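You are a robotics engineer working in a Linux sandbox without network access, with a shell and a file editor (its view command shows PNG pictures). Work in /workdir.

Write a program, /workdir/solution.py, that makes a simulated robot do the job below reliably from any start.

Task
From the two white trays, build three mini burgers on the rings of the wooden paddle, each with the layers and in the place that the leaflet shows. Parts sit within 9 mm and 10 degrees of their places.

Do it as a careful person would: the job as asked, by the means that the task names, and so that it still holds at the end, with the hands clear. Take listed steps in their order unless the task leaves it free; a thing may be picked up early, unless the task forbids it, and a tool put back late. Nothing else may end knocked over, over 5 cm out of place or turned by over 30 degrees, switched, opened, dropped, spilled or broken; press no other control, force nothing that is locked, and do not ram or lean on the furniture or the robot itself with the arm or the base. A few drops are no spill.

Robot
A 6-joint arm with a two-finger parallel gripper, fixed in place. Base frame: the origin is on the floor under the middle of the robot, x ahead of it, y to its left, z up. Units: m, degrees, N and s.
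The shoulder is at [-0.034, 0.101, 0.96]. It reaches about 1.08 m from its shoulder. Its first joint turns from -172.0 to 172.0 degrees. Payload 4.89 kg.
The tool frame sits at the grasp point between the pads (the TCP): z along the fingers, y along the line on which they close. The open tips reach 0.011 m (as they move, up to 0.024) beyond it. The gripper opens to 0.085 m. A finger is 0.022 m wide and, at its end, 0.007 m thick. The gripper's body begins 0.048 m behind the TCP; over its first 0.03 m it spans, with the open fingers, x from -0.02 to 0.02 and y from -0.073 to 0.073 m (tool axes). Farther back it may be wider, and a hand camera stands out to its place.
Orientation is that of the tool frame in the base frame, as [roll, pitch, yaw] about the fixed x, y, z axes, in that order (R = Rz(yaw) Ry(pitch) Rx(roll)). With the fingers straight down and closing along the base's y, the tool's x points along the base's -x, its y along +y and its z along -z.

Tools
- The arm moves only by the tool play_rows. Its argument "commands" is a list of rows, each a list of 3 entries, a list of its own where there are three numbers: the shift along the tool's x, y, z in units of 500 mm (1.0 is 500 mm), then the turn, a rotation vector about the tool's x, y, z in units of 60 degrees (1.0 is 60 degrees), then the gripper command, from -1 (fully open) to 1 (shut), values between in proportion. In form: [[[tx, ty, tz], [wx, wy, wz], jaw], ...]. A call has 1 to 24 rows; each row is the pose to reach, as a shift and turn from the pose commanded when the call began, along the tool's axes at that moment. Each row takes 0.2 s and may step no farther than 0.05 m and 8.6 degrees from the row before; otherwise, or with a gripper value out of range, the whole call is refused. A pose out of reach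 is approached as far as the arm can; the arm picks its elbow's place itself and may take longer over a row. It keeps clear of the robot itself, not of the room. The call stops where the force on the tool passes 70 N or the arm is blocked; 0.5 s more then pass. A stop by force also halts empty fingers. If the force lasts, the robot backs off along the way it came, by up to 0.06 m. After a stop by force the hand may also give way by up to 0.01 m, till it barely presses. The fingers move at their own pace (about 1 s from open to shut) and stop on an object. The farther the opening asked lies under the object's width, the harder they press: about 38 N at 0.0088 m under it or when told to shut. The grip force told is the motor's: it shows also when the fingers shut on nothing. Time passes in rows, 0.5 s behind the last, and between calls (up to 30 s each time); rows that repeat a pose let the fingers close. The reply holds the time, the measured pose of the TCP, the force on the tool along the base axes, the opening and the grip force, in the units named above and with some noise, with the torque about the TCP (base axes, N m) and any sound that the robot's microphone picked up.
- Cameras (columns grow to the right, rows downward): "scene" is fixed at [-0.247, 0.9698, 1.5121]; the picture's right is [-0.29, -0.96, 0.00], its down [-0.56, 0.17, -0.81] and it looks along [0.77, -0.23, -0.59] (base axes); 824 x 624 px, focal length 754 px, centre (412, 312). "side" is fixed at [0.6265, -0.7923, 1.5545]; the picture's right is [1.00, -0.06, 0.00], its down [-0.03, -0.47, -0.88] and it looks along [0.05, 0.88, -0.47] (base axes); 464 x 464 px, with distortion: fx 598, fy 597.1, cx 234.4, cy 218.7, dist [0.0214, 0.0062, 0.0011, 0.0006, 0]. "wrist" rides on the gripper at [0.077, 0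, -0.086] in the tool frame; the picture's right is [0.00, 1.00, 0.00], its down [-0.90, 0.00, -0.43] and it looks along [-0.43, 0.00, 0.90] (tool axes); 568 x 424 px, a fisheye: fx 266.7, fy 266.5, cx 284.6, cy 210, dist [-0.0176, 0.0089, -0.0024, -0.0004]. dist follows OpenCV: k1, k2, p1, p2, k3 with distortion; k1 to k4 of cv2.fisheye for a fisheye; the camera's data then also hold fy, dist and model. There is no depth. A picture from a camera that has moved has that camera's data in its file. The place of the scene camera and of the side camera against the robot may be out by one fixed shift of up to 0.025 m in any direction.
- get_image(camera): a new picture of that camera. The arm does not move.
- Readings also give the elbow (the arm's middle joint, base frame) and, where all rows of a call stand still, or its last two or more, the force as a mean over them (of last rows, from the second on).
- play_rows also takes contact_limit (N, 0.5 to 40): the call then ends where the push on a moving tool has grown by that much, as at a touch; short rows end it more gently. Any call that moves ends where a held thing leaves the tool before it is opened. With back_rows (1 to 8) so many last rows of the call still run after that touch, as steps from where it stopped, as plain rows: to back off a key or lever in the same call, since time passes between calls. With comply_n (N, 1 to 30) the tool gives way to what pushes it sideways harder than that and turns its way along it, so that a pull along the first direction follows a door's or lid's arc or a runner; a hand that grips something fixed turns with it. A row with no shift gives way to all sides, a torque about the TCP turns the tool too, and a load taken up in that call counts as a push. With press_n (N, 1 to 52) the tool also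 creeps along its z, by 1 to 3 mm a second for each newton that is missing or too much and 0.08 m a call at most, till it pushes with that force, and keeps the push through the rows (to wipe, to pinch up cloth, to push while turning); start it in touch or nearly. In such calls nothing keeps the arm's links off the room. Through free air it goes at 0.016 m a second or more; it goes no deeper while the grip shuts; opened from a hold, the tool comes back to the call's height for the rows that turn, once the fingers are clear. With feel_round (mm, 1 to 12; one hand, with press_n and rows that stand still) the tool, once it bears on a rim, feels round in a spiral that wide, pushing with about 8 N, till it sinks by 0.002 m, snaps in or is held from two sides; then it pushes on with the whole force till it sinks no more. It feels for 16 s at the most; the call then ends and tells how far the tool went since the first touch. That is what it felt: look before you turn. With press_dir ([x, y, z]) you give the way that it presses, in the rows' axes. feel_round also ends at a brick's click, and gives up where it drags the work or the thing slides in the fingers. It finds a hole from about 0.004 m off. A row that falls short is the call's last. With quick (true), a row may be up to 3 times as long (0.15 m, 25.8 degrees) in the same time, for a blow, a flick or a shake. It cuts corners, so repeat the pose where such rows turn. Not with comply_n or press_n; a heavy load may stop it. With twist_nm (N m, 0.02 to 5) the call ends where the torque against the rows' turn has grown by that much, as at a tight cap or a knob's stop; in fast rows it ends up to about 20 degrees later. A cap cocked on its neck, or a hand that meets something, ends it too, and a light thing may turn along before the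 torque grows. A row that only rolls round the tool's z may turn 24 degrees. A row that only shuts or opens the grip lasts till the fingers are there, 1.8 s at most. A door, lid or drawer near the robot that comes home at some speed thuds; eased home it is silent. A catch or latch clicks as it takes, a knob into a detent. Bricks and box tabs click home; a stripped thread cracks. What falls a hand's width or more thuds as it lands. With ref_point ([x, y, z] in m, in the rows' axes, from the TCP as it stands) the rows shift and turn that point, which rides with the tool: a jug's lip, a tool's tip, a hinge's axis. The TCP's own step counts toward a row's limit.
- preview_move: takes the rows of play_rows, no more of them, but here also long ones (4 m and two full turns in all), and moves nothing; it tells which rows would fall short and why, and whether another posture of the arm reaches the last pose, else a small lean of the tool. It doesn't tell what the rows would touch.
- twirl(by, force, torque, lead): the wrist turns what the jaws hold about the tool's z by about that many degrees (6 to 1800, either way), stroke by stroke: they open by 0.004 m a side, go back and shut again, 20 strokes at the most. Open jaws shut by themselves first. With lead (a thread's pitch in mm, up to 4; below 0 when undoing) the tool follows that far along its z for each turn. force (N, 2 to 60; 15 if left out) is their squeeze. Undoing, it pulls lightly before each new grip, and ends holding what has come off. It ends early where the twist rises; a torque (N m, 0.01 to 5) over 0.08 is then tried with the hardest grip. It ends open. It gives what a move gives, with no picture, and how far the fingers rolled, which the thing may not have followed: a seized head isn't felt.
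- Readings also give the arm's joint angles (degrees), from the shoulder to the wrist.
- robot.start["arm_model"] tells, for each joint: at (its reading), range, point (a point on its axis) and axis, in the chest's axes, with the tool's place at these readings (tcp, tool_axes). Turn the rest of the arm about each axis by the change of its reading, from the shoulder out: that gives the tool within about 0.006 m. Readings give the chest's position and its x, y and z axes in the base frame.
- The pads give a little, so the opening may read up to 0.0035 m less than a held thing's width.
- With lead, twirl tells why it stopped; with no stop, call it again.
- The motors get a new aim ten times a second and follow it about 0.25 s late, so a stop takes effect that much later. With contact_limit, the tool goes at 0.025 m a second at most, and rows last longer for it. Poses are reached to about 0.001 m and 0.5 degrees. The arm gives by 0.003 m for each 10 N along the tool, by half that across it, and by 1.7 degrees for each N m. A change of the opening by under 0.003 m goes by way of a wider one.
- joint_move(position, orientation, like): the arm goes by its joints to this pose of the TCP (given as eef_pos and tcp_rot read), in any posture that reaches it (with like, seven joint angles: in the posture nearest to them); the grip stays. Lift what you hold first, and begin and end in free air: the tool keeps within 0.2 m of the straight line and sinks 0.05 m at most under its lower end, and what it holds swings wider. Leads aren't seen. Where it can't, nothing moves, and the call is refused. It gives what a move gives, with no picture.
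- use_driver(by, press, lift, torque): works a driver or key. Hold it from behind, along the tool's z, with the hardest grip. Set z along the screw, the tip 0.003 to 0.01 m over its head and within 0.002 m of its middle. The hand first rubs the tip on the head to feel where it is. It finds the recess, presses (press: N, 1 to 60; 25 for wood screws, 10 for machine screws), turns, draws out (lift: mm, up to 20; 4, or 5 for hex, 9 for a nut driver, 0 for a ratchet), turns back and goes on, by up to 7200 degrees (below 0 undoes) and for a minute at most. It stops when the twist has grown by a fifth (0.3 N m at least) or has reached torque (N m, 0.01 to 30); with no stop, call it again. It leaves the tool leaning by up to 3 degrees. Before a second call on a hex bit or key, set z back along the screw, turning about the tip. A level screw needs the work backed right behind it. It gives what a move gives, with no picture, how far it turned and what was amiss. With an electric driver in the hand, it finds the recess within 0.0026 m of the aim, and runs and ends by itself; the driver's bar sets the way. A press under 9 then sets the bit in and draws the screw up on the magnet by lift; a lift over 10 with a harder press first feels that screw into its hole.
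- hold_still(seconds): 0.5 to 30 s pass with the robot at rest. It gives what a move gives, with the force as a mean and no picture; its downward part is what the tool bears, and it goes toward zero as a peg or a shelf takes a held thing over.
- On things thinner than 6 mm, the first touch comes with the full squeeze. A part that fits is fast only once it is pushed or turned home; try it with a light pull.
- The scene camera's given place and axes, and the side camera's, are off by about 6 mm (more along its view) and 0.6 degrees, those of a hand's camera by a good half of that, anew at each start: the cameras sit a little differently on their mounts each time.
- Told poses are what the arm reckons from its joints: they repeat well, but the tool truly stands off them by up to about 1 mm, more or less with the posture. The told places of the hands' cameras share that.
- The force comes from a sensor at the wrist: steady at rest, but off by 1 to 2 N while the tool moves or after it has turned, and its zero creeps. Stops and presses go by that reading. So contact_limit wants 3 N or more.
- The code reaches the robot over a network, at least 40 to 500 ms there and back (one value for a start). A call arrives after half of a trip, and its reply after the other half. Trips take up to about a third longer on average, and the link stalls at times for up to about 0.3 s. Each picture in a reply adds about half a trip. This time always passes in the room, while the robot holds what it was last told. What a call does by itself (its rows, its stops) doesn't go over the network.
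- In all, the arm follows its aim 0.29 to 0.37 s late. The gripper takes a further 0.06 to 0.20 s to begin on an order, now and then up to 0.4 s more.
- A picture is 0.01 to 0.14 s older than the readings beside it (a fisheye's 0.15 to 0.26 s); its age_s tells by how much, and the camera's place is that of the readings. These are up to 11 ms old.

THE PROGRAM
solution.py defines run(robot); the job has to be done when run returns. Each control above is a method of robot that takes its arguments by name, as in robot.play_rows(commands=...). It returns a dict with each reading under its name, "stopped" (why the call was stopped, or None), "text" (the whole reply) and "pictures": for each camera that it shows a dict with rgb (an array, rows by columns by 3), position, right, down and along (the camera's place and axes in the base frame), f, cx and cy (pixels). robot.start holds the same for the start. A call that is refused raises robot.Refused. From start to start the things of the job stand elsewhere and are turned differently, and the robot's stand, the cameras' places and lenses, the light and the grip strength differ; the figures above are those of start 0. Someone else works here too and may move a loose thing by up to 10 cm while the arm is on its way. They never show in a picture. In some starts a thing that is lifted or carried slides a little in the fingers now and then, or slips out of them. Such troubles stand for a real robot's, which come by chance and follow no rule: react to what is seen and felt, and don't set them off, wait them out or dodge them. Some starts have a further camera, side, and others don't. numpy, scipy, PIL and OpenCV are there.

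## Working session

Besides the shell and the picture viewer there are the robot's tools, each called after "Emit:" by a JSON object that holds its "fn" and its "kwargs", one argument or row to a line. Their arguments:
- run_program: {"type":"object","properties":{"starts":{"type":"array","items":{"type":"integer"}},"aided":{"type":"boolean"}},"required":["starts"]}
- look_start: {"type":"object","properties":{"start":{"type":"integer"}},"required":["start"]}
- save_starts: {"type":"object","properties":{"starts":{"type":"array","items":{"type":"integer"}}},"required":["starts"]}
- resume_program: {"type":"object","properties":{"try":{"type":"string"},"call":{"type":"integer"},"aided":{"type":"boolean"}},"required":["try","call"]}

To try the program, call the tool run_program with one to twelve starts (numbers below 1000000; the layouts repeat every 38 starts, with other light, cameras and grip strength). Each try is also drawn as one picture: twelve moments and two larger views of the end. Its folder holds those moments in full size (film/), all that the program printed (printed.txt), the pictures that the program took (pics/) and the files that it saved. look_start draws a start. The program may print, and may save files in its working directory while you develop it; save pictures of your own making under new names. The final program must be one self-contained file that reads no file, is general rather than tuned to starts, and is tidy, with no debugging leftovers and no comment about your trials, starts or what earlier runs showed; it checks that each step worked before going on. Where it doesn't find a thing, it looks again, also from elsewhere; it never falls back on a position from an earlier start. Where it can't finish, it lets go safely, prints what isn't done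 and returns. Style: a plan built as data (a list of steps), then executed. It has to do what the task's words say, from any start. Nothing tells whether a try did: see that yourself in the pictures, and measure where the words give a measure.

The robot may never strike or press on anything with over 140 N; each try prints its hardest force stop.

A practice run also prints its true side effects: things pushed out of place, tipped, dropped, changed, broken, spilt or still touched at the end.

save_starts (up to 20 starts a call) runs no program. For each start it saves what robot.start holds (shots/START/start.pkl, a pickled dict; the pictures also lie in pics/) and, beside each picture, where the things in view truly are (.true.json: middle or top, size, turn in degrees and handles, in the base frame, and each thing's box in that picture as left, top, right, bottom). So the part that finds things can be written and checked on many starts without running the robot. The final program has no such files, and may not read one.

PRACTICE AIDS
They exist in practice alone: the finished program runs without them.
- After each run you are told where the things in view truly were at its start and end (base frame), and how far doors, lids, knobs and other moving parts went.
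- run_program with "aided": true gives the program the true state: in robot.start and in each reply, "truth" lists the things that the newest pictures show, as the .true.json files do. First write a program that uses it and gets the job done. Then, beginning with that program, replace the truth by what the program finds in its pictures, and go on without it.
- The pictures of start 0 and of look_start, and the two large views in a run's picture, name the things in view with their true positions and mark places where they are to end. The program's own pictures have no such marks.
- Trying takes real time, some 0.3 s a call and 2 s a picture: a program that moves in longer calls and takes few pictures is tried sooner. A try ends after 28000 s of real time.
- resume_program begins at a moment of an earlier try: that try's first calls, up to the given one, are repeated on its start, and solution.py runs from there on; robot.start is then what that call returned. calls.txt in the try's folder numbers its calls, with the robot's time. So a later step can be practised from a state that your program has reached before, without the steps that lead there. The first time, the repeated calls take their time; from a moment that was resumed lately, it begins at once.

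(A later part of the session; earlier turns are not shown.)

```bash
cd /workdir; cat dev/p1_head.py dev/p5_job.py
```

```text
"""Builds the leaflet's three mini burgers on the rings of the wooden paddle.

The scene camera tells roughly where the food is; the wrist camera then maps the parts, the trays
and the paddle. The plan is a list of steps, one for each part, in the leaflet's order. Each part is
found again just before it is gripped, measured in the fingers, set down by touch and then checked.
Lengths are in metres, angles in degrees, places in the base frame.
"""
from collections import Counter
from dataclasses import dataclass, replace

import cv2
import numpy as np
from scipy import ndimage
from scipy.optimize import least_squares
from scipy.spatial.transform import Rotation

# ---------------------------------------------------------------------------------- the things

# Steps 2 to 7 of the leaflet; in each, the rings from the paddle's blunt end to its handle.
LEAFLET = [
    ("bun bottom", "bun bottom", "bun bottom"),
    ("patty", "cucumber", "tomato"),
    ("cheese", "patty", "patty"),
    ("patty", "cheese", "onion"),
    ("onion", "tomato", "cucumber"),
    ("bun top", "bun top", "bun top"),
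]


@dataclass(frozen=True)
class Kind:
    """A sort of part. profile is its visible outline from the side, as (radius, height) points in mm.

    looks are the hue, saturation and brightness of its rim, which glare spares, and the mottling of
    its face; spread is how much each of them varies with the light.
    """
    name: str
    radius: float
    height: float
    profile: tuple
    looks: tuple
    spread: tuple


DOME = ((25.8, 1), *((25.8 * np.cos(a), 6 + 19 * np.sin(a)) for a in np.linspace(0, np.pi / 2, 10)))
KINDS = {kind.name: kind for kind in [
    Kind("bun bottom", 0.027, 0.016, ((26.9, 3), (26.3, 13), (22, 16)), (48, 0.56, 0.86, 0.35), (5, 0.15, 0.2, 0.3)),
    Kind("bun top", 0.027, 0.025, DOME, (35, 0.96, 0.58, 0.9), (3, 0.07, 0.13, 0.5)),
    Kind("patty", 0.027, 0.012, ((25.5, 3), (25.5, 9), (22.5, 12)), (18, 0.52, 0.35, -0.3), (6, 0.1, 0.09, 0.7)),
    Kind("cheese", 0.026, 0.008, ((25.7, 1), (25.7, 7.3)), (46, 0.7, 0.92, -1.25), (6, 0.15, 0.2, 0.4)),
    Kind("tomato", 0.026, 0.009, ((25.3, 1.8), (25.3, 9)), (14, 0.72, 0.83, 1.05), (4.5, 0.14, 0.16, 0.5)),
    Kind("onion", 0.025, 0.009, ((24.6, 1.8), (24.6, 8.7)), (-48, 0.3, 0.6, -1.0), (12, 0.12, 0.22, 1.0)),
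    Kind("cucumber", 0.023, 0.009, ((22.2, 2.3), (22.2, 8.7)), (92, 0.43, 0.68, -0.3), (10, 0.14, 0.2, 0.8)),
]}
WOOD_LOOKS, WOOD_SPREAD = (29, 0.48, 0.8), (4, 0.08, 0.2)

TABLE_Z = 0.800
TRAY_SIZE = (0.262, 0.212)
TRAY_FLOOR_Z, TRAY_RIM_Z, TRAY_RIM_WIDTH = TABLE_Z + 0.004, TABLE_Z + 0.009, 0.005
PADDLE_SIZE, HANDLE_SIZE = (0.271, 0.099), (0.044, 0.032)
PADDLE_Z = TABLE_Z + 0.016
RING_RADIUS, RINGS_ALONG = 0.0315, (-0.0915, -0.0015, 0.0885)

UP = np.array([0.0, 0.0, 1.0])


def heading(yaw):
    """The level unit vector (or vectors) at that yaw."""
    a = np.radians(yaw)
    return np.stack([np.cos(a), np.sin(a), np.zeros_like(a)], axis=-1)


def at_height(point, z):
    return np.array([point[0], point[1], z])


def level_distance(a, b):
    return float(np.hypot(a[0] - b[0], a[1] - b[1]))


def wrap(angle):
    return (angle + 180) % 360 - 180


@dataclass
class Board:
    """A flat oblong thing: a tray, or the paddle's body with its yaw towards the handle."""
    centre: np.ndarray
    yaw: float
    size: tuple

    def point(self, along, across=0.0):
        return (self.centre + np.multiply.outer(along, heading(self.yaw))
                + np.multiply.outer(across, heading(self.yaw + 90)))

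    def outside(self, points):
        """How far the points lie outside the outline (negative inside)."""
        offset = np.asarray(points) - self.centre
        return np.maximum(np.abs(offset @ heading(self.yaw)) - self.size[0] / 2,
                          np.abs(offset @ heading(self.yaw + 90)) - self.size[1] / 2)

    def border(self):
        """Points on the straight stretches of the outline, and their outward normals."""
        points, normals = [], []
        for side in range(4):
            normal, tangent = heading(self.yaw + 90 * side), heading(self.yaw + 90 * side + 90)
            half = self.size[1 - side % 2] / 2 - 0.009
            for s in np.linspace(-half, half, int(half / 0.0025)):
                points.append(self.centre + normal * self.size[side % 2] / 2 + tangent * s)
                normals.append(normal)
        return np.array(points), np.array(normals)


def ring_centre(paddle, ring):
    return paddle.point(RINGS_ALONG[ring])


def handle_of(paddle):
    return Board(paddle.point((PADDLE_SIZE[0] + HANDLE_SIZE[0]) / 2), paddle.yaw, HANDLE_SIZE)


def outside_paddle(paddle, points):
    return np.minimum(paddle.outside(points), handle_of(paddle).outside(points))


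@dataclass(eq=False)
class Part:
    """One piece of food; foot is the middle of its underside.

    It is perched if the fingers would find no ground beside it, and astray if it lies on the paddle
    or on other food without belonging there.
    """
    kind: Kind
    foot: np.ndarray
    perched: bool = False
    astray: bool = False

    @property
    def top(self):
        return self.foot + UP * self.kind.height

    def overlaps(self, other):
        return level_distance(self.foot, other.foot) < self.kind.radius + other.kind.radius - 0.004

    def hides(self, eye, points, margin):
        """Which of the points, all lower than the part, lie behind it as seen from eye."""
        crossings = [eye + (points - eye) * ((z - eye[2]) / (points[..., 2:] - eye[2])) for z in (self.foot[2], self.top[2])]
        return np.linalg.norm((crossings - self.foot)[..., :2], axis=-1).min(axis=0) < self.kind.radius + margin


# ------------------------------------------------------------------------------------- the job

HIGH_LOOK_Z, LOW_LOOK_Z = TABLE_Z + 0.34, TABLE_Z + 0.16
HOVER = 0.06            # fingertips over a part's foot while it is looked at
FINGER_ROOM = 0.005     # between each open finger and the part
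SQUEEZE = 0.0065        # the opening asked for, under the part's width
TIP_CLEARANCE = 0.001   # between the shut fingertips and what the part lies on
AIM = 0.0025            # a part farther off its ring than this is centred before it is let go
LIMIT = 0.005           # a part that ends farther off its ring than this is laid again
TRIES_PER_STEP, TRIES_PER_STRAY = 14, 2


@dataclass(frozen=True)
class Step:
    """Lay a part of this kind on that ring, as the given layer from below."""
    kind: Kind
    ring: int
    layer: int

    def __str__(self):
        return f"{self.kind.name} as layer {self.layer + 1} on ring {self.ring + 1}"


def make_plan():
    return [Step(KINDS[name], ring, layer) for layer, names in enumerate(LEAFLET) for ring, name in enumerate(names)]


def hand_outline(pose, gap):
    """Points on the lower outside of the hand: fingertips, finger links, knuckles, palm and camera."""
    half, tip = gap / 2, tip_reach(gap)
    edges = [((-0.011, 0.011), half, tip), ((-0.011, 0.011), half + FINGER_THICKNESS, tip),
             ((-0.016, 0.016), half + 0.022, -0.018), ((-0.02, 0.02), 0.073, -0.04),
             ((-0.04, 0.04), 0.03, -0.07), ((0.06, 0.105), 0.02, -0.066)]
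    points = [(x, side * y, z) for xs, y, z in edges for x in np.linspace(*xs, 5) for side in (-1, 1)]
    return pose.tcp + np.array(points) @ pose.axes.T


def tips_lower(gap, lean):
    """How far under a pose's point the fingertips stand at that opening."""
    return (tip_reach(gap) - USUAL_REACH) * np.cos(np.radians(lean))


class Table:
    """What is known of the things on the table."""

    def __init__(self):
        self.paddle, self.trays = None, []
        self.loose, self.stacks = [], [[], [], []]
        self.glimpsed = []  # parts that only the newest close picture shows: kept clear of, but not used
        self.vacated, self.failed_grips = [], []

    def stack_top(self, ring):
        return ring_centre(self.paddle, ring) + UP * sum(part.kind.height for part in self.stacks[ring])

    def stacked(self):
        return [part for stack in self.stacks for part in stack]

    def parts(self):
        return self.loose + self.stacked()

    def clear_height(self):
        """The height at which the fingertips and their load pass over all the food."""
        return max([TABLE_Z + HOVER, *(part.top[2] + 0.015 for part in self.parts())])

    def move_paddle(self, paddle):
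        for ring, stack in enumerate(self.stacks):
            for part in stack:
                part.foot = part.foot + ring_centre(paddle, ring) - ring_centre(self.paddle, ring)
        self.paddle = paddle

    def ground(self, point):
        """The height of the paddle, tray or table under a part at that point."""
        if outside_paddle(self.paddle, point) < 0:
            return PADDLE_Z
        return TRAY_FLOOR_Z if any(tray.outside(point) < 0 for tray in self.trays) else TABLE_Z

    def add(self, part):
        """Enters a loose part, set on the surface that its measured height points to, unless nothing would bear it."""
        ground = self.ground(part.foot)
        levels = [ground, *(other.top[2] for other in self.parts() if level_distance(other.foot, part.foot) < other.kind.radius)]
        level = min(levels, key=lambda z: abs(z - part.foot[2]))
        if part.foot[2] < level + 0.006:
            part.foot = at_height(part.foot, level)
        part.perched = part.foot[2] > ground
        part.astray = outside_paddle(self.paddle, part.foot) < part.kind.radius - 0.004 or any(map(part.overlaps, self.loose))
        if part.astray or part.foot[2] < ground + 0.02:
            self.loose.append(part)

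    def free_spots(self):
        """The places that parts were taken from and that are still empty."""
        return [spot for spot in self.vacated if self.paddle.outside(spot) > 0.03
                and all(level_distance(spot, part.foot) > 0.058 for part in self.loose)]

    def failures(self, part):
        """How often the fingers have found no hold where the part lies."""
        return sum(np.linalg.norm(spot - part.foot) < 0.02 for spot in self.failed_grips)

    def strays(self):
        """The loose parts that lie on the paddle or on other food, the topmost first."""
        return sorted((part for part in self.loose if part.astray and self.failures(part) < TRIES_PER_STRAY),
                      key=lambda part: -part.foot[2])

    def missing(self):
        """The kinds of which fewer are known than the leaflet needs."""
        return Counter(name for names in LEAFLET for name in names) - Counter(part.kind.name for part in self.parts())

    def room(self, pose, target):
        """How far the hand, open round target, keeps from all other things, sideways or upwards."""
        points = hand_outline(pose.at(target.foot - UP * 0.003), 2 * (target.kind.radius + FINGER_ROOM))
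        gaps = [(np.linalg.norm((points - part.foot)[:, :2], axis=1) - part.kind.radius, part.top[2])
                for part in self.parts() + self.glimpsed if part is not target]
        gaps += [(np.abs(tray.outside(points) + TRAY_RIM_WIDTH / 2) - TRAY_RIM_WIDTH / 2, TRAY_RIM_Z) for tray in self.trays]
        gaps.append((outside_paddle(self.paddle, points), PADDLE_Z))
        return min((np.maximum(aside, points[:, 2] - top).min() for aside, top in gaps if top > target.foot[2] + 0.002),
                   default=np.inf)


class Cook:
    """Carries out the steps of the plan."""

    def __init__(self, robot):
        self.robot, self.arm, self.table = robot, Arm(robot), Table()
        self.mount = np.zeros(6)
        self.load = self.grip = None
        self.doubted_steps = set()

    # Looking

    def look(self):
        return View(self.robot.get_image(camera="wrist")["pictures"]["wrist"], self.arm.hand, self.mount)

    def go_over(self, pose):
        """Takes the empty hand to a pose above the food; it rises first if low, and makes wide turns upright."""
        arm, clear = self.arm, self.table.clear_height()
        now, pose = arm.pose, arm.within_reach(pose)
        route = [end.at_height(clear) for end in (now, pose) if end.point[2] < clear - 0.003]
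        if pose.lean and arm.turn_to(pose) > 120:
            route.append(Pose(at_height(pose.point, max(pose.point[2], clear)), pose.yaw))
        arm.travel(*route, pose)

    def look_from(self, spot, z, yaw=None):
        """A picture with the camera over spot and the fingertips at height z."""
        yaw = self.arm.bearing(spot) + 180 if yaw is None else yaw
        self.go_over(Pose(at_height(spot, z) - CAMERA_IN_HAND[0] * heading(yaw), yaw))
        return self.look()

    def sweep(self, bearings, turn=180):
        """Pictures from high above, on an arc round the robot."""
        self.go_over(self.arm.pose.at_height(HIGH_LOOK_Z))
        here = self.arm.bearing(self.arm.pose.point)
        if abs(here - bearings[-1]) < abs(here - bearings[0]):
            bearings = bearings[::-1]
        return [self.look_from(self.arm.pivot + 0.8 * heading(bearing), HIGH_LOOK_Z, bearing + turn) for bearing in bearings]

    def spot_paddle(self):
        """The paddle's rough place, from the fixed cameras or else from a sweep of the hand's."""
        for camera in ("scene", "side"):
            if camera in self.robot.start["pictures"]:
                paddle = rough_paddle([View(self.robot.get_image(camera=camera)["pictures"][camera])], self.arm.pivot, 1.1)
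                if paddle and level_distance(paddle.centre, self.arm.pivot) < 1.0:
                    paddle = rough_paddle(self.sweep([self.arm.bearing(paddle.centre)]), paddle.centre, 0.4)
                    if paddle:
                        return paddle
        paddle = rough_paddle(self.sweep(np.arange(-100.0, 101, 25)), self.arm.pivot, 1.1)
        if paddle is None:
            raise Setback("the paddle is not to be seen")
        return paddle

    def calibrate(self):
        """Finds the bare paddle and, from its rings, how the camera sits on the hand."""
        paddle = self.spot_paddle()
        inward = self.arm.bearing(paddle.centre) + 180
        views = [self.look_from(paddle.centre + 0.03 * heading(inward + turn), PADDLE_Z + height, inward + turn)
                 for turn, height in ((0, 0.2), (90, 0.09), (0, 0.11), (-90, 0.09))]
        paddle = rough_paddle(views[2:], paddle.centre, 0.35)
        if paddle is None:
            raise Setback("the paddle is not where it was seen")
        mount, paddle, error = calibrate_mount(views, paddle)
        if error > 1.0:
            raise Setback("the pictures of the paddle's rings do not agree")
        self.mount, self.table.paddle = mount, paddle

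    def survey(self):
        """Maps the loose parts and the trays from high up, then from closer; more widely if parts are missing."""
        table, views = self.table, []
        middle = self.arm.bearing(table.paddle.centre)
        self.arm.gap_order = FULL_GAP
        for bearings, turn in ((np.arange(-36, 37, 18), 180), (np.arange(-60, 61, 15), 90)):
            views += self.sweep(middle + bearings, turn)
< truncated lines 340-356 >
..."""
        table, bearing = self.table, self.arm.bearing(point)
        self.arm.gap_order = FULL_GAP
        z = max(LOW_LOOK_Z, table.clear_height() + 0.07)
        views = [self.look_from(point - back * heading(bearing) + aside * heading(bearing + 90), z, bearing + 180)
                 for back, aside in ((0.05, -0.07), (0.1, 0.0), (0.05, 0.07))]
        parts = find_parts(views, np.arange(TABLE_Z + 0.01, table.clear_height() + 0.01, 0.022), known=table.stacked())

        def still_counts(old):
            if any(part.kind is old.kind and np.linalg.norm(part.foot - old.foot) < 0.008 for part in parts):
                return False
            covered = any(part.overlaps(old) and part.foot[2] > old.foot[2] + 0.002 for part in parts)
            return covered or sum(view.shows(old.foot, 35) for view in views) < 2

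        table.loose = [old for old in table.loose if still_counts(old)]
        for part in sorted(parts, key=lambda part: part.foot[2]):
            table.add(part)

    def along_paddle(self, pose):
        """The two turns of the pose in which the fingers close across the paddle, the handier first."""
        return sorted((replace(pose, yaw=self.table.paddle.yaw + turn) for turn in (0, 180)),
                      key=lambda turned: (not self.arm.can_reach(turned), self.arm.turn_to(turned)))

    def view_paddle(self):
        """Looks at the whole paddle and follows it if it was moved."""
        table = self.table
        for height in (0.11, 0.22, 0.11, 0.22, 0.11):
            pose = self.along_paddle(Pose(at_height(table.paddle.centre, table.clear_height() + height), 0.0))[0]
            view = self.look_from(pose.point + 0.055 * heading(pose.yaw), pose.point[2], pose.yaw)
            paddle = confirm_paddle(view, table.paddle, table.stacked())
            if paddle and level_distance(paddle.centre, table.paddle.centre) < 0.004:
                table.move_paddle(paddle)
                return view
            paddle = rough_paddle([view], table.paddle.centre, 0.32)
            if paddle:
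                paddle.yaw = table.paddle.yaw + wrap(2 * (paddle.yaw - table.paddle.yaw)) / 2
                table.move_paddle(confirm_paddle(view, paddle, ()) or table.paddle)
        raise Setback("the paddle is not to be seen")

    def check_stack(self, view, ring):
        """Checks a stack's top part; one that is off its place or gone counts as not laid."""
        table, stack = self.table, self.table.stacks[ring]
        part = stack[-1]
        place = table.stack_top(ring) - UP * part.kind.height
        foot = confirm(view, part.kind, place, 0.012)
        if foot is None or level_distance(foot, place) > 0.7 * LIMIT:
            view = self.look_from(place, table.clear_height() + 0.03, self.arm.pose.yaw)
            foot = confirm(view, part.kind, place, 0.022)
        if foot is not None:
            part.foot = foot
            if level_distance(foot, place) > LIMIT:
                print(f"The {part.kind.name} lies {1000 * level_distance(foot, place):.0f} mm off ring {ring + 1}.")
                table.add(stack.pop())
            return
        print(f"The {part.kind.name} is not to be seen on ring {ring + 1}.")
        colours, _ = view.sample(level_grid(ring_centre(table.paddle, ring), 0.02, 0.002))
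        left = [layer + 1 for layer, lower in enumerate(stack[:-1]) if confirm(view, lower.kind, lower.foot) is not None]
        if left or wood_coloured(colours).mean() > 0.7:
            del stack[max(left, default=0):]
        self.search_near(place)

    def inspect(self):
        """Checks the paddle, and the stacks that no stray part covers."""
        view = self.view_paddle()
        for ring, stack in enumerate(self.table.stacks):
            if stack and not any(part.perched and part.overlaps(stack[-1]) for part in self.table.loose):
                self.check_stack(view, ring)

    def refresh(self, view, part):
        """Updates a part and what lies round it from a close picture; False if the part is gone."""
        table = self.table
        foot = confirm(view, part.kind, part.foot, 0.014)
        if foot is None:
            return False
        part.foot = foot
        for other in table.loose:
            if other is not part and view.shows(other.foot, 40):
                foot = confirm(view, other.kind, other.foot)
                other.foot = other.foot if foot is None else foot
        table.glimpsed = [other for other in find_parts([view], known=table.parts()) if not other.overlaps(part)]
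        return True

    # Handling

    def rate_grip(self, pose, part):
        """Rewards room for the fingers; counts against leaning, turning and a camera that juts out behind."""
        room = self.table.room(pose, part)
        behind = (pose.tcp + pose.axes @ CAMERA_IN_HAND - part.foot) @ heading(self.arm.bearing(self.table.paddle.centre))
        return (3000 * min(room, 0.002) + 500 * min(room, 0.012) - 0.15 * pose.lean
                - 0.01 * self.arm.turn_to(pose) - 300 * max(behind - 0.035, 0))

    def grips(self, foot, leans):
        """The poses within reach at that place; a leaning hand points away from the robot."""
        arm = self.arm
        poses = [Pose(foot, yaw, lean) for lean in leans for yaw in np.arange(0, 360, 5.0)
                 if lean == 0 or abs(wrap(yaw - arm.bearing(foot))) < 100]
        return [pose for pose in poses if arm.can_reach(pose) and arm.can_reach(pose.at(foot + UP * HOVER))]

    def choose_grip(self, part, blocked):
        """The best grip on the part, away from the yaws at which the fingers have met something."""
        poses = self.grips(part.foot, (0, 15, 24, 32, 40, 48))
        if not poses:
            self.table.loose.remove(part)
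            raise Setback(f"a {part.kind.name} lies out of reach")
        return max(poses, key=lambda pose: self.rate_grip(pose, part)
                   - 30 * sum(abs(wrap(2 * (pose.yaw - yaw))) < 50 for yaw in blocked))

    def choose_part(self, step):
        """The nearest loose part of the step's kind, among those that have given the least trouble."""
        table = self.table
        if not any(part.kind is step.kind for part in table.loose):
            self.survey()
        parts = [part for part in table.loose if part.kind is step.kind]
        if not parts:
            raise Setback(f"no {step.kind.name} is to be seen")
        return min(parts, key=lambda part: (table.failures(part), part.perched,
                                            level_distance(part.foot, table.stack_top(step.ring))))

    def line_up(self, part, blocked):
        """Brings the open fingers over the part and returns the grip, as a fresh picture has it."""
        self.arm.gap_order = 2 * (part.kind.radius + FINGER_ROOM)
        grip = self.choose_grip(part, blocked)
        for _ in range(3):
            self.go_over(grip.at(part.foot + UP * HOVER))
            if not self.refresh(self.look(), part):
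                self.table.loose.remove(part)
                self.search_near(part.foot)
                raise Setback(f"the {part.kind.name} is not where it was")
            hovering, grip = grip, self.choose_grip(part, blocked)
            if abs(wrap(grip.yaw - hovering.yaw)) <= 5 and grip.lean == hovering.lean:
                return grip
        return hovering.at(part.foot)

    def pick(self, part):
        """Feels for the surface beside the part, grips it just above that and checks its width."""
        arm, width, blocked = self.arm, 2 * part.kind.radius, []
        for allowance in (0.0025, 0.0025, 0.0045, 0.0065):
            grip = self.line_up(part, blocked)
            when_open, when_shut = tips_lower(arm.hand.gap, grip.lean), tips_lower(width, grip.lean) + TIP_CLEARANCE
            if part.perched:
                touched = arm.feel_down(grip.at(part.foot + UP * when_shut), 0.0)
            else:
                touched = arm.feel_down(grip.at(part.foot + UP * when_open), 0.008)
            surface = arm.pose.point[2] - when_open if touched else part.foot[2]
            if surface < part.foot[2] + allowance:
                break
            blocked.append(grip.yaw)
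        else:
            self.table.failed_grips.append(part.foot)
            self.search_near(part.foot)
            raise Setback(f"the fingers find no room round the {part.kind.name}")
        arm.travel(grip.at_height(surface + when_shut))
        arm.set_gap(width - SQUEEZE)
        self.table.loose.remove(part)
        self.load, self.grip = part, grip
        if not -0.0035 < arm.hand.gap - width < 0.0025:
            gap = arm.hand.gap
            self.table.failed_grips.append(part.foot)
            self.let_go()
            self.search_near(part.foot)
            raise Setback(f"the fingers shut to {1000 * gap:.0f} mm where the {part.kind.name} was")
        if not part.astray:
            self.table.vacated.append(part.foot)

    def holding(self):
        return self.load is not None and self.arm.hand.gap > 2 * self.load.kind.radius - SQUEEZE + 0.0015

    def check_hold(self):
        if not self.holding():
            raise Setback(f"the {self.load.kind.name} has left the fingers")

    def carry(self, goal):
        """Lifts the load and takes it over goal, in front of other stacks rather than over them."""
        table, paddle, now = self.table, self.table.paddle, self.arm.pose
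        z = max(table.clear_height(), goal.point[2] + 0.02, now.point[2])
        front = 0.08 * np.sign((self.arm.pivot - paddle.centre) @ heading(paddle.yaw + 90))
        start, end = ((pose.point - paddle.centre) @ heading(paddle.yaw) for pose in (now, goal))
        turn = self.arm.unwound_yaw(goal) - self.arm.unwound_yaw(now)
        passed = [along for along, stack in zip(RINGS_ALONG, table.stacks)
                  if stack and min(start, end) + 0.04 < along < max(start, end) - 0.04]
        detour = [Pose(paddle.point(along, front), now.yaw + turn * (along - start) / (end - start), goal.lean)
                  for along in sorted(passed, key=lambda along: abs(along - start))]
        self.arm.travel(*(pose.at_height(z) for pose in (now, *detour, goal)), pace=0.7)
        self.check_hold()

    def set_down(self, goal, overshoot):
        """Lowers the load's foot to goal's point; returns how far over that it touched, or None."""
        goal = goal.at(goal.point + UP * (tips_lower(2 * self.load.kind.radius, goal.lean) + TIP_CLEARANCE))
        touched = self.arm.feel_down(goal, overshoot)
        self.check_hold()
        return self.arm.pose.point[2] - goal.point[2] if touched else None

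    def let_go(self):
        self.arm.set_gap(2 * (self.load.kind.radius + FINGER_ROOM))
        self.load = None
        self.arm.travel(self.arm.pose.at(self.arm.pose.point + UP * 0.04), pace=0.5)

    def place(self, step):
        """Sets the load down on its stack by touch, centres it by sight and lets go."""
        arm, table, part = self.arm, self.table, self.load
        top = table.stack_top(step.ring)
        goal = max(self.along_paddle(self.grip.at(top)), key=lambda pose: min(table.room(pose, Part(part.kind, top)), 0.002))
        self.carry(goal)
        if step not in self.doubted_steps:
            if not confirm_paddle(self.look(), table.paddle, [*table.stacked(), Part(part.kind, arm.pose.point)], 0.003):
                self.doubted_steps.add(step)
                raise Setback("the paddle does not show where it was")
        for corrections_left in (2, 1, 0):
            height = self.set_down(goal, 0.006)
            if height is None or not -0.004 < height < 0.0075:
                raise Setback(f"the {part.kind.name} did not meet its stack at the expected height")
            foot, fit = fit_part([self.look()], part.kind, top, 0.014)
            if fit < MIN_FIT or level_distance(foot, top) < AIM or not corrections_left:
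                break
            goal = goal.at(at_height(arm.pose.point + 0.85 * (top - foot), top[2]))
            arm.travel(arm.pose.at(arm.pose.point + UP * 0.004), goal.at_height(arm.pose.point[2] + 0.004))
        self.let_go()
        table.stacks[step.ring].append(Part(part.kind, top))

    def free_hand(self):
        """Sets a load down on a free spot, or looks where it went if it has left the fingers."""
        if self.load is None:
            return
        arm, kind = self.arm, self.load.kind
        if not self.holding():
            spot = arm.pose.point
            self.let_go()
            self.search_near(spot)
            return
        spots = sorted(self.table.free_spots(), key=lambda spot: level_distance(spot, arm.pose.point))[:4]
        poses = [pose for spot in spots for pose in self.grips(spot, [self.grip.lean]) if not pose.lean or arm.turn_to(pose) < 120]
        goal = max(poses, key=lambda pose: self.rate_grip(pose, Part(kind, pose.point)), default=self.grip)
        self.carry(goal)
        self.set_down(goal, 0.015)
        self.let_go()
        self.table.add(Part(kind, goal.point))

    # The plan

    def tidy_up(self):
        """Empties the hand, takes a stray part to a free spot and checks the stacks."""
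        self.free_hand()
        for part in self.table.strays()[:1]:
            self.pick(part)
            self.free_hand()
        self.inspect()

    def perform(self, step):
        self.pick(self.choose_part(step))
        self.place(step)
        self.inspect()

    def done(self, step):
        return len(self.table.stacks[step.ring]) > step.layer

    def execute(self, plan):
        """Works on the first open step until none is left; a ring whose step keeps failing is given up."""
        tries, given_up, troubled = Counter(), set(), False
        while step := next((step for step in plan if not self.done(step) and step.ring not in given_up), None):
            tries[step] += 1
            if tries[step] == TRIES_PER_STEP:
                given_up.add(step.ring)
            try:
                if self.table.paddle is None:
                    self.calibrate()
                elif troubled or self.table.strays():
                    self.tidy_up()
                else:
                    self.perform(step)
                troubled = False
            except (Setback, self.robot.Refused) as setback:
                print(f"Setback with the {step}: {setback}.")
                troubled = True

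    def withdraw(self):
        self.free_hand()
        self.arm.gap_order = FULL_GAP
        bearing = self.arm.bearing(self.arm.pose.point)
        self.go_over(Pose(at_height(self.arm.pivot + 0.55 * heading(bearing), HIGH_LOOK_Z), bearing + 180))


def run(robot):
    plan, cook = make_plan(), Cook(robot)
    cook.execute(plan)
    try:
        cook.withdraw()
    except (Setback, robot.Refused) as setback:
        print(f"The hand could not withdraw: {setback}.")
    left = [str(step) for step in plan if not cook.done(step)]
    print("Not done: " + "; ".join(left) + "." if left else "All three burgers are built.")
```

```bash
cd /workdir; sed -n 180,212p dev/p5_job.py; cat dev/p3_hand.py dev/p4_arm.py dev/trace.py dev/build.sh
```

```text
            raise Setback("the pictures of the paddle's rings do not agree")
        self.mount, self.table.paddle = mount, paddle

    def survey(self):
        """Maps the loose parts and the trays from high up, then from closer; more widely if parts are missing."""
        table, views = self.table, []
        middle = self.arm.bearing(table.paddle.centre)
        self.arm.gap_order = FULL_GAP
        for bearings, turn in ((np.arange(-36, 37, 18), 180), (np.arange(-60, 61, 15), 90)):
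            views += self.sweep(middle + bearings, turn)
            spots = [part.foot for part in find_parts(views, known=table.stacked())]
            spots += [tray.point(along, across) for tray in table.trays for along in (-0.09, 0.09) for across in (-0.06, 0.06)]
            here = self.arm.pose.point
            for spot in sorted(spots, key=lambda spot: level_distance(spot, here)):
                if not any(view.position[2] < HIGH_LOOK_Z and view.shows(spot, 33) for view in views):
                    views.append(self.look_from(spot - 0.07 * heading(self.arm.bearing(spot)), LOW_LOOK_Z))
            parts = find_parts(views, known=table.stacked())
            if parts and len(table.trays) < 2:
                table.trays = find_trays(views, table.paddle.centre, parts)
            table.loose = []
            for part in sorted(parts, key=lambda part: part.foot[2]):
                table.add(part)
            if not table.missing():
                return

    def search_near(self, point):
        """Maps anew what lies round a point, also on top of other things."""
        table, bearing = self.table, self.arm.bearing(point)
        self.arm.gap_order = FULL_GAP
        z = max(LOW_LOOK_Z, table.clear_height() + 0.07)
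        views = [self.look_from(point - back * heading(bearing) + aside * heading(bearing + 90), z, bearing + 180)
                 for back, aside in ((0.05, -0.07), (0.1, 0.0), (0.05, 0.07))]
        parts = find_parts(views, np.arange(TABLE_Z + 0.01, table.clear_height() + 0.01, 0.022), known=table.stacked())
# -------------------------------------------------------------------------------------- moving

FINGER_WIDTH, FINGER_THICKNESS, FULL_GAP = 0.022, 0.007, 0.085
USUAL_REACH = 0.021
CAMERA_IN_HAND = np.array([0.077, 0.0, -0.086])


def tip_reach(gap):
    """How far the fingertips stand beyond the TCP at that opening."""
    return float(np.interp(gap, [0, 0.042, 0.053, 0.0644, 0.0725, 0.085], [0.024, 0.0225, 0.0208, 0.018, 0.0157, 0.011]))


@dataclass
class Hand:
    """The gripper as the readings give it."""
    position: np.ndarray
    axes: np.ndarray
    gap: float

    def hides(self, eye, points):
        """Which of the points lie behind the fingers or the palm, as seen from eye."""
        origin, ray = (eye - self.position) @ self.axes, (points - eye) @ self.axes
        hidden = np.zeros(points.shape[:-1], bool)
        for x, tip in ((0.013, tip_reach(self.gap) + 0.003), (0.0, tip_reach(self.gap) + 0.003),
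                       (-0.012, tip_reach(self.gap) + 0.003), (0.021, -0.015)):
            scale = (x - origin[0]) / np.minimum(ray[..., 0], -1e-6)
            y, z = np.abs(origin[1] + scale * ray[..., 1]), origin[2] + scale * ray[..., 2]
            outer = self.gap / 2 + 0.013 + np.where(z < -0.005, 0.04, 0)
            hidden |= (z < tip) & (y < outer) & ((y > self.gap / 2 - 0.003) | (z < -0.04))
        return hidden


class Setback(Exception):
    """A step did not go as planned."""


@dataclass
class Pose:
    """A pose of the hand: the point between the fingertips' lowest edges, the yaw of the camera's
    side, and how far the fingers lean towards that side."""
    point: np.ndarray
    yaw: float
    lean: float = 0.0

    @property
    def axes(self):
        upright = np.c_[heading(self.yaw), heading(self.yaw - 90), -UP]
        return upright @ Rotation.from_euler("y", self.lean, degrees=True).as_matrix()

    @property
    def tcp(self):
        lowest_edge = self.axes @ [-FINGER_WIDTH / 2, 0, USUAL_REACH]
        inset = np.interp(self.lean, [0, 15, 30], [FINGER_WIDTH / 2, 0.006, 0.003])
        return self.point - lowest_edge - inset * heading(self.yaw)

    def at(self, point):
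        return replace(self, point=np.asarray(point, float))

    def at_height(self, z):
        return self.at(at_height(self.point, z))


class Arm:
    """Moves the hand and keeps its newest readings."""

    MAX_ROWS, ROW_SHIFT, ROW_TURN = 24, 0.04, 7.0
    TOUCH_FORCE = 3.5

    def __init__(self, robot):
        self.robot, self.reading, self.gap_order = robot, robot.start, FULL_GAP
        model = robot.start["arm_model"]
        points, across = np.array(model["point"]), np.array(model["axis"][1])
        self.pivot = points[0] + robot.start["chest position"]
        self.stretch = sum(np.linalg.norm(np.cross(points[i + 1] - points[i], across)) for i in (2, 3))
        self.side_offset = (points[5] - points[0]) @ across
        self.wrist_length = abs((points[6] - points[5]) @ model["axis"][5])
        self.hand_length = abs((model["tcp"] - points[5]) @ model["axis"][6])

    @property
    def hand(self):
        axes = Rotation.from_euler("xyz", self.reading["tcp_rot"], degrees=True).as_matrix()
        return Hand(np.array(self.reading["eef_pos"]), axes, self.reading["finger_gap"])

    @property
    def pose(self):
        hand = self.hand
        yaw = np.degrees(np.arctan2(hand.axes[1, 1], hand.axes[0, 1])) + 90
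        pose = Pose(np.zeros(3), yaw, np.degrees(np.arcsin(hand.axes[2, 0])))
        return pose.at(hand.position - pose.tcp)

    def bearing(self, point):
        return np.degrees(np.arctan2(point[1] - self.pivot[1], point[0] - self.pivot[0]))

    def posture(self, pose):
        """The first joint's angle, the last joint's turn, and the share of its stretch that the arm needs."""
        wrist = pose.tcp - self.hand_length * pose.axes[:, 2]
        first = self.bearing(wrist) - np.degrees(np.arcsin(self.side_offset / max(level_distance(wrist, self.pivot), 0.2)))
        across = heading(first + 90)
        outward = np.cross(pose.axes[:, 2], across)
        outward /= np.linalg.norm(outward)
        forearm_end = wrist - self.wrist_length * outward - self.side_offset * across
        last = np.degrees(np.arccos(np.clip(-outward @ pose.axes[:, 0], -1, 1)))
        return first, last, np.linalg.norm(forearm_end - self.pivot) / self.stretch

    def can_reach(self, pose):
        _, last, stretch = self.posture(pose)
        return last < 160 and stretch < 0.985

    def within_reach(self, pose):
        """The pose, drawn towards the robot as far as need be."""
        while self.posture(pose)[2] > 0.99 and level_distance(pose.point, self.pivot) > 0.3:
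            pose = pose.at(pose.point - 0.002 * heading(self.bearing(pose.point)))
        return pose

    def unwound_yaw(self, pose):
        """The pose's yaw, counted so that no turn between two poses passes the last joint's stop."""
        first = self.posture(pose)[0]
        return first + (pose.yaw - first) % 360

    def turn_to(self, pose):
        return abs(self.unwound_yaw(pose) - self.unwound_yaw(self.pose))

    def play(self, poses, **options):
        """Runs one row for each pose; returns why the call was stopped, if it was."""
        hand, jaw = self.hand, float(np.clip(1 - 2 * self.gap_order / FULL_GAP, -1, 1))
        rows = [[((pose.tcp - hand.position) @ hand.axes / 0.5).tolist(),
                 (Rotation.from_matrix(hand.axes.T @ pose.axes).as_rotvec(degrees=True) / 60).tolist(), jaw]
                for pose in poses]
        self.reading = self.robot.play_rows(commands=rows, **options)
        return self.reading["stopped"]

    def leg(self, start, goal, pace):
        """Poses from start to goal, one for each row, easing in and out."""
        turn, tilt = self.unwound_yaw(goal) - self.unwound_yaw(start), goal.lean - start.lean
        length = max(np.linalg.norm(goal.point - start.point) / (pace * self.ROW_SHIFT), np.hypot(turn, tilt) / self.ROW_TURN)
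        count = int(length + 2)
        speeds = np.minimum(1, np.minimum(np.arange(count) + 1, count - np.arange(count)) / 2)
        return [self.within_reach(Pose(start.point + s * (goal.point - start.point), start.yaw + s * turn, start.lean + s * tilt))
                for s in np.cumsum(speeds) / speeds.sum()]

    def travel(self, *waypoints, pace=1.0):
        """Goes through the waypoints in free air and comes to rest."""
        calls = [[]]
        for start, goal in zip([self.pose, *waypoints], waypoints):
            poses = self.leg(start, goal, pace)
            if calls[-1] and len(calls[-1]) + len(poses) >= self.MAX_ROWS:
                calls.append([])
            calls[-1] += poses
        calls[-1].append(calls[-1][-1])
        for poses in calls:
            for first in range(0, len(poses), self.MAX_ROWS):
                stopped = self.play(poses[first:first + self.MAX_ROWS])
                if stopped:
                    raise Setback(f"the move ended early ({stopped})")

    def feel_down(self, goal, overshoot):
        """Comes down on goal, creeping near it and on past it by overshoot; tells whether it touched."""
        start = self.pose.point[2]
        slow_from = min(start, goal.point[2] + 0.003)
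        creeping = np.linspace(slow_from, goal.point[2] - overshoot, 2 + int((0.003 + overshoot) / 0.0012))
        nearing = np.linspace(start, slow_from, min(self.MAX_ROWS - len(creeping), int((start - slow_from) / 0.004) + 1),
                              endpoint=False)
        return bool(self.play([goal.at_height(z) for z in (*nearing, *creeping)], contact_limit=self.TOUCH_FORCE))

    def set_gap(self, gap):
        """Opens or shuts the fingers on the spot."""
        self.gap_order = gap
        self.reading = self.robot.play_rows(commands=[[[0, 0, 0], [0, 0, 0], 1 - 2 * gap / FULL_GAP]] * 4)




# ---- development trace
import functools, time, sys, pickle
_log=open('trace.txt','w'); _st={'cook':None,'n':0,'d':0}
def _f(x):
    if isinstance(x,Part): return f"<{x.kind.name} {np.round(x.foot,4).tolist()}{' perched' if x.perched else ''}{' astray' if x.astray else ''}>"
    if isinstance(x,Kind): return x.name
    if isinstance(x,Pose): return f"P({np.round(x.point,4).tolist()},{x.yaw:.0f},{x.lean:.0f})"
    if isinstance(x,Board): return f"B({np.round(x.centre,4).tolist()},{x.yaw:.1f})"
    if isinstance(x,View): return f"V{getattr(x,'n','?')}"
    if isinstance(x,np.ndarray): return str(np.round(x,4).tolist())
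    if isinstance(x,(list,tuple)): return '['+', '.join(map(_f,x))+']'
    if isinstance(x,(float,np.floating)): return f"{x:.4g}"
    if isinstance(x,(Cook,Arm)): return ''
    return str(x)
def _w(s):
    c=_st['cook']; _log.write(f"{c.arm.reading['t'] if c else 0:6.1f} {s}\n"); _log.flush()
def _wrap(owner,name,extra=None,enter=False):
    fn=owner[name] if isinstance(owner,dict) else getattr(owner,name)
    @functools.wraps(fn)
    def g(*a,**k):
        if a and isinstance(a[0],Cook): _st['cook']=a[0]
        if enter: _w(f"> {name} {_f(a)}")
        try: r=fn(*a,**k)
        except Exception as e:
            if name in('perform','tidy_up'): _w(f"!! {name} {e!r}")
            raise
        if not enter: _w(f"  {name} {_f(a)} -> {_f(r)} {extra(a,r) if extra else ''}")
        elif extra: _w(f"< {name} {extra(a,r)}")
        return r
    owner.__setitem__(name,g) if isinstance(owner,dict) else setattr(owner,name,g)
_look=Cook.look; _views=[]
def _lk(self,*a,**k):
    rep=self.robot.get_image(camera='wrist'); _st['truth']=rep.get('truth'); v=View(rep['pictures']['wrist'],self.arm.hand,self.mount); _st['n']+=1; v.n=_st['n']; h=v.hand
    _views.append((h.position,h.axes,h.gap,self.load and (self.load.kind.name,self.arm.pose.point),self.mount,_st.get('truth'),[(p.kind.name,p.foot) for p in self.table.stacked()],self.table.paddle and (self.table.paddle.centre,self.table.paddle.yaw))); pickle.dump(_views,open('views.pkl','wb')); return v
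Cook.look=_lk
def _cf(a,r):
    ft,fit=fit_part([a[0]],a[1],a[2],a[3] if len(a)>3 else .008)
    u={k.name:unlikeness(a[0],k,ft+UP*(a[1].height-k.height)/2) for k in KINDS.values()}; o=u.pop(a[1].name); b=min(u,key=u.get)
    tr=_st.get('truth'); tr=tr.get('things',[]) if isinstance(tr,dict) else tr or []; e=''
    tr=[t for t in tr if isinstance(t,dict) and a[1].name in t.get('name','') and 'centre' in t and np.linalg.norm(np.array(t['centre'])-ft)<.025]
    if tr: e=f"err={1000*min(level_distance(t['centre'],ft) for t in tr):.1f} "
    return e+f"d={1000*level_distance(ft,a[2]):.1f} fit={fit:.2f} unl={o:.1f} rival={u[b]:.1f} {b} by={sys._getframe(2).f_code.co_name}"
for _n in ('perform','pick','place','search_near','free_hand','inspect','tidy_up'): _wrap(Cook,_n,enter=True)
_wrap(Cook,'survey',lambda a,r:_f(a[0].table.loose)+_f(a[0].table.trays)+str(a[0].table.missing()),enter=True)
_wrap(Cook,'choose_grip',lambda a,r:f"room={1000*a[0].table.room(r,a[1]):.1f}")
_wrap(Arm,'feel_down',lambda a,r:f"dz={1000*(a[0].pose.point[2]-a[1].point[2]):.1f} dxy={1000*level_distance(a[0].pose.point,a[1].point):.1f} gap={a[0].hand.gap} F={a[0].reading['contact_force']}")
_wrap(Arm,'set_gap',lambda a,r:f"{a[0].hand.gap} {a[0].reading['gripper_force']}")
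_play=Arm.play
def _pl(self,*a,**k):
    r=_play(self,*a,**k); t=self.reading['text']
    odd=[l for l in t.split('\n') if not l.startswith(('t:','eef','tcp','contact','torque','finger','gripper','joint','elbow','chest')) and 'by as much as was asked' not in l]
    if odd: _w(f"  NOTE {odd} at {_f(self.pose)} gap {self.hand.gap}")
    return r
Arm.play=_pl
_wrap(globals(),'confirm',_cf)
_fp=fit_part
def fit_part(*a,**k):
    r=_fp(*a,**k)
    if sys._getframe(1).f_code.co_name=='place': _w(f"  confirm [{_f(a[0][0])}, {a[1].name}, {_f(a[2])}, 0.014] -> {_f(r[0])} "+_cf((a[0][0],*a[1:]),r))
    return r
_cp=confirm_paddle
def confirm_paddle(v,p,*c):
    r=_cp(v,p,*c); b,fit=fit_paddle(v,p,*c); pts,nn=b.border(); col,seen=v.sample(pts-nn*np.array([.004,.008,.012])[:,None,None])
    _w(f"  confirm_paddle {_f(v)} {r is not None} {_f(b)} d={1000*level_distance(b.centre,p.centre):.1f} fit={fit:.2f} wood={food_coloured(col)[seen].sum()/max(seen.sum(),1):.2f} by={sys._getframe(1).f_code.co_name}"); return r
for _n in ('fit_tray','calibrate_mount','find_parts','rough_paddle'): _wrap(globals(),_n)
#!/bin/bash
cd /workdir/dev; cat p[0-9]_*.py > ../solution.py; [ "$1" = final ] || cat trace.py >> ../solution.py; python3 -c "import ast;ast.parse(open('/workdir/solution.py').read())"
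```

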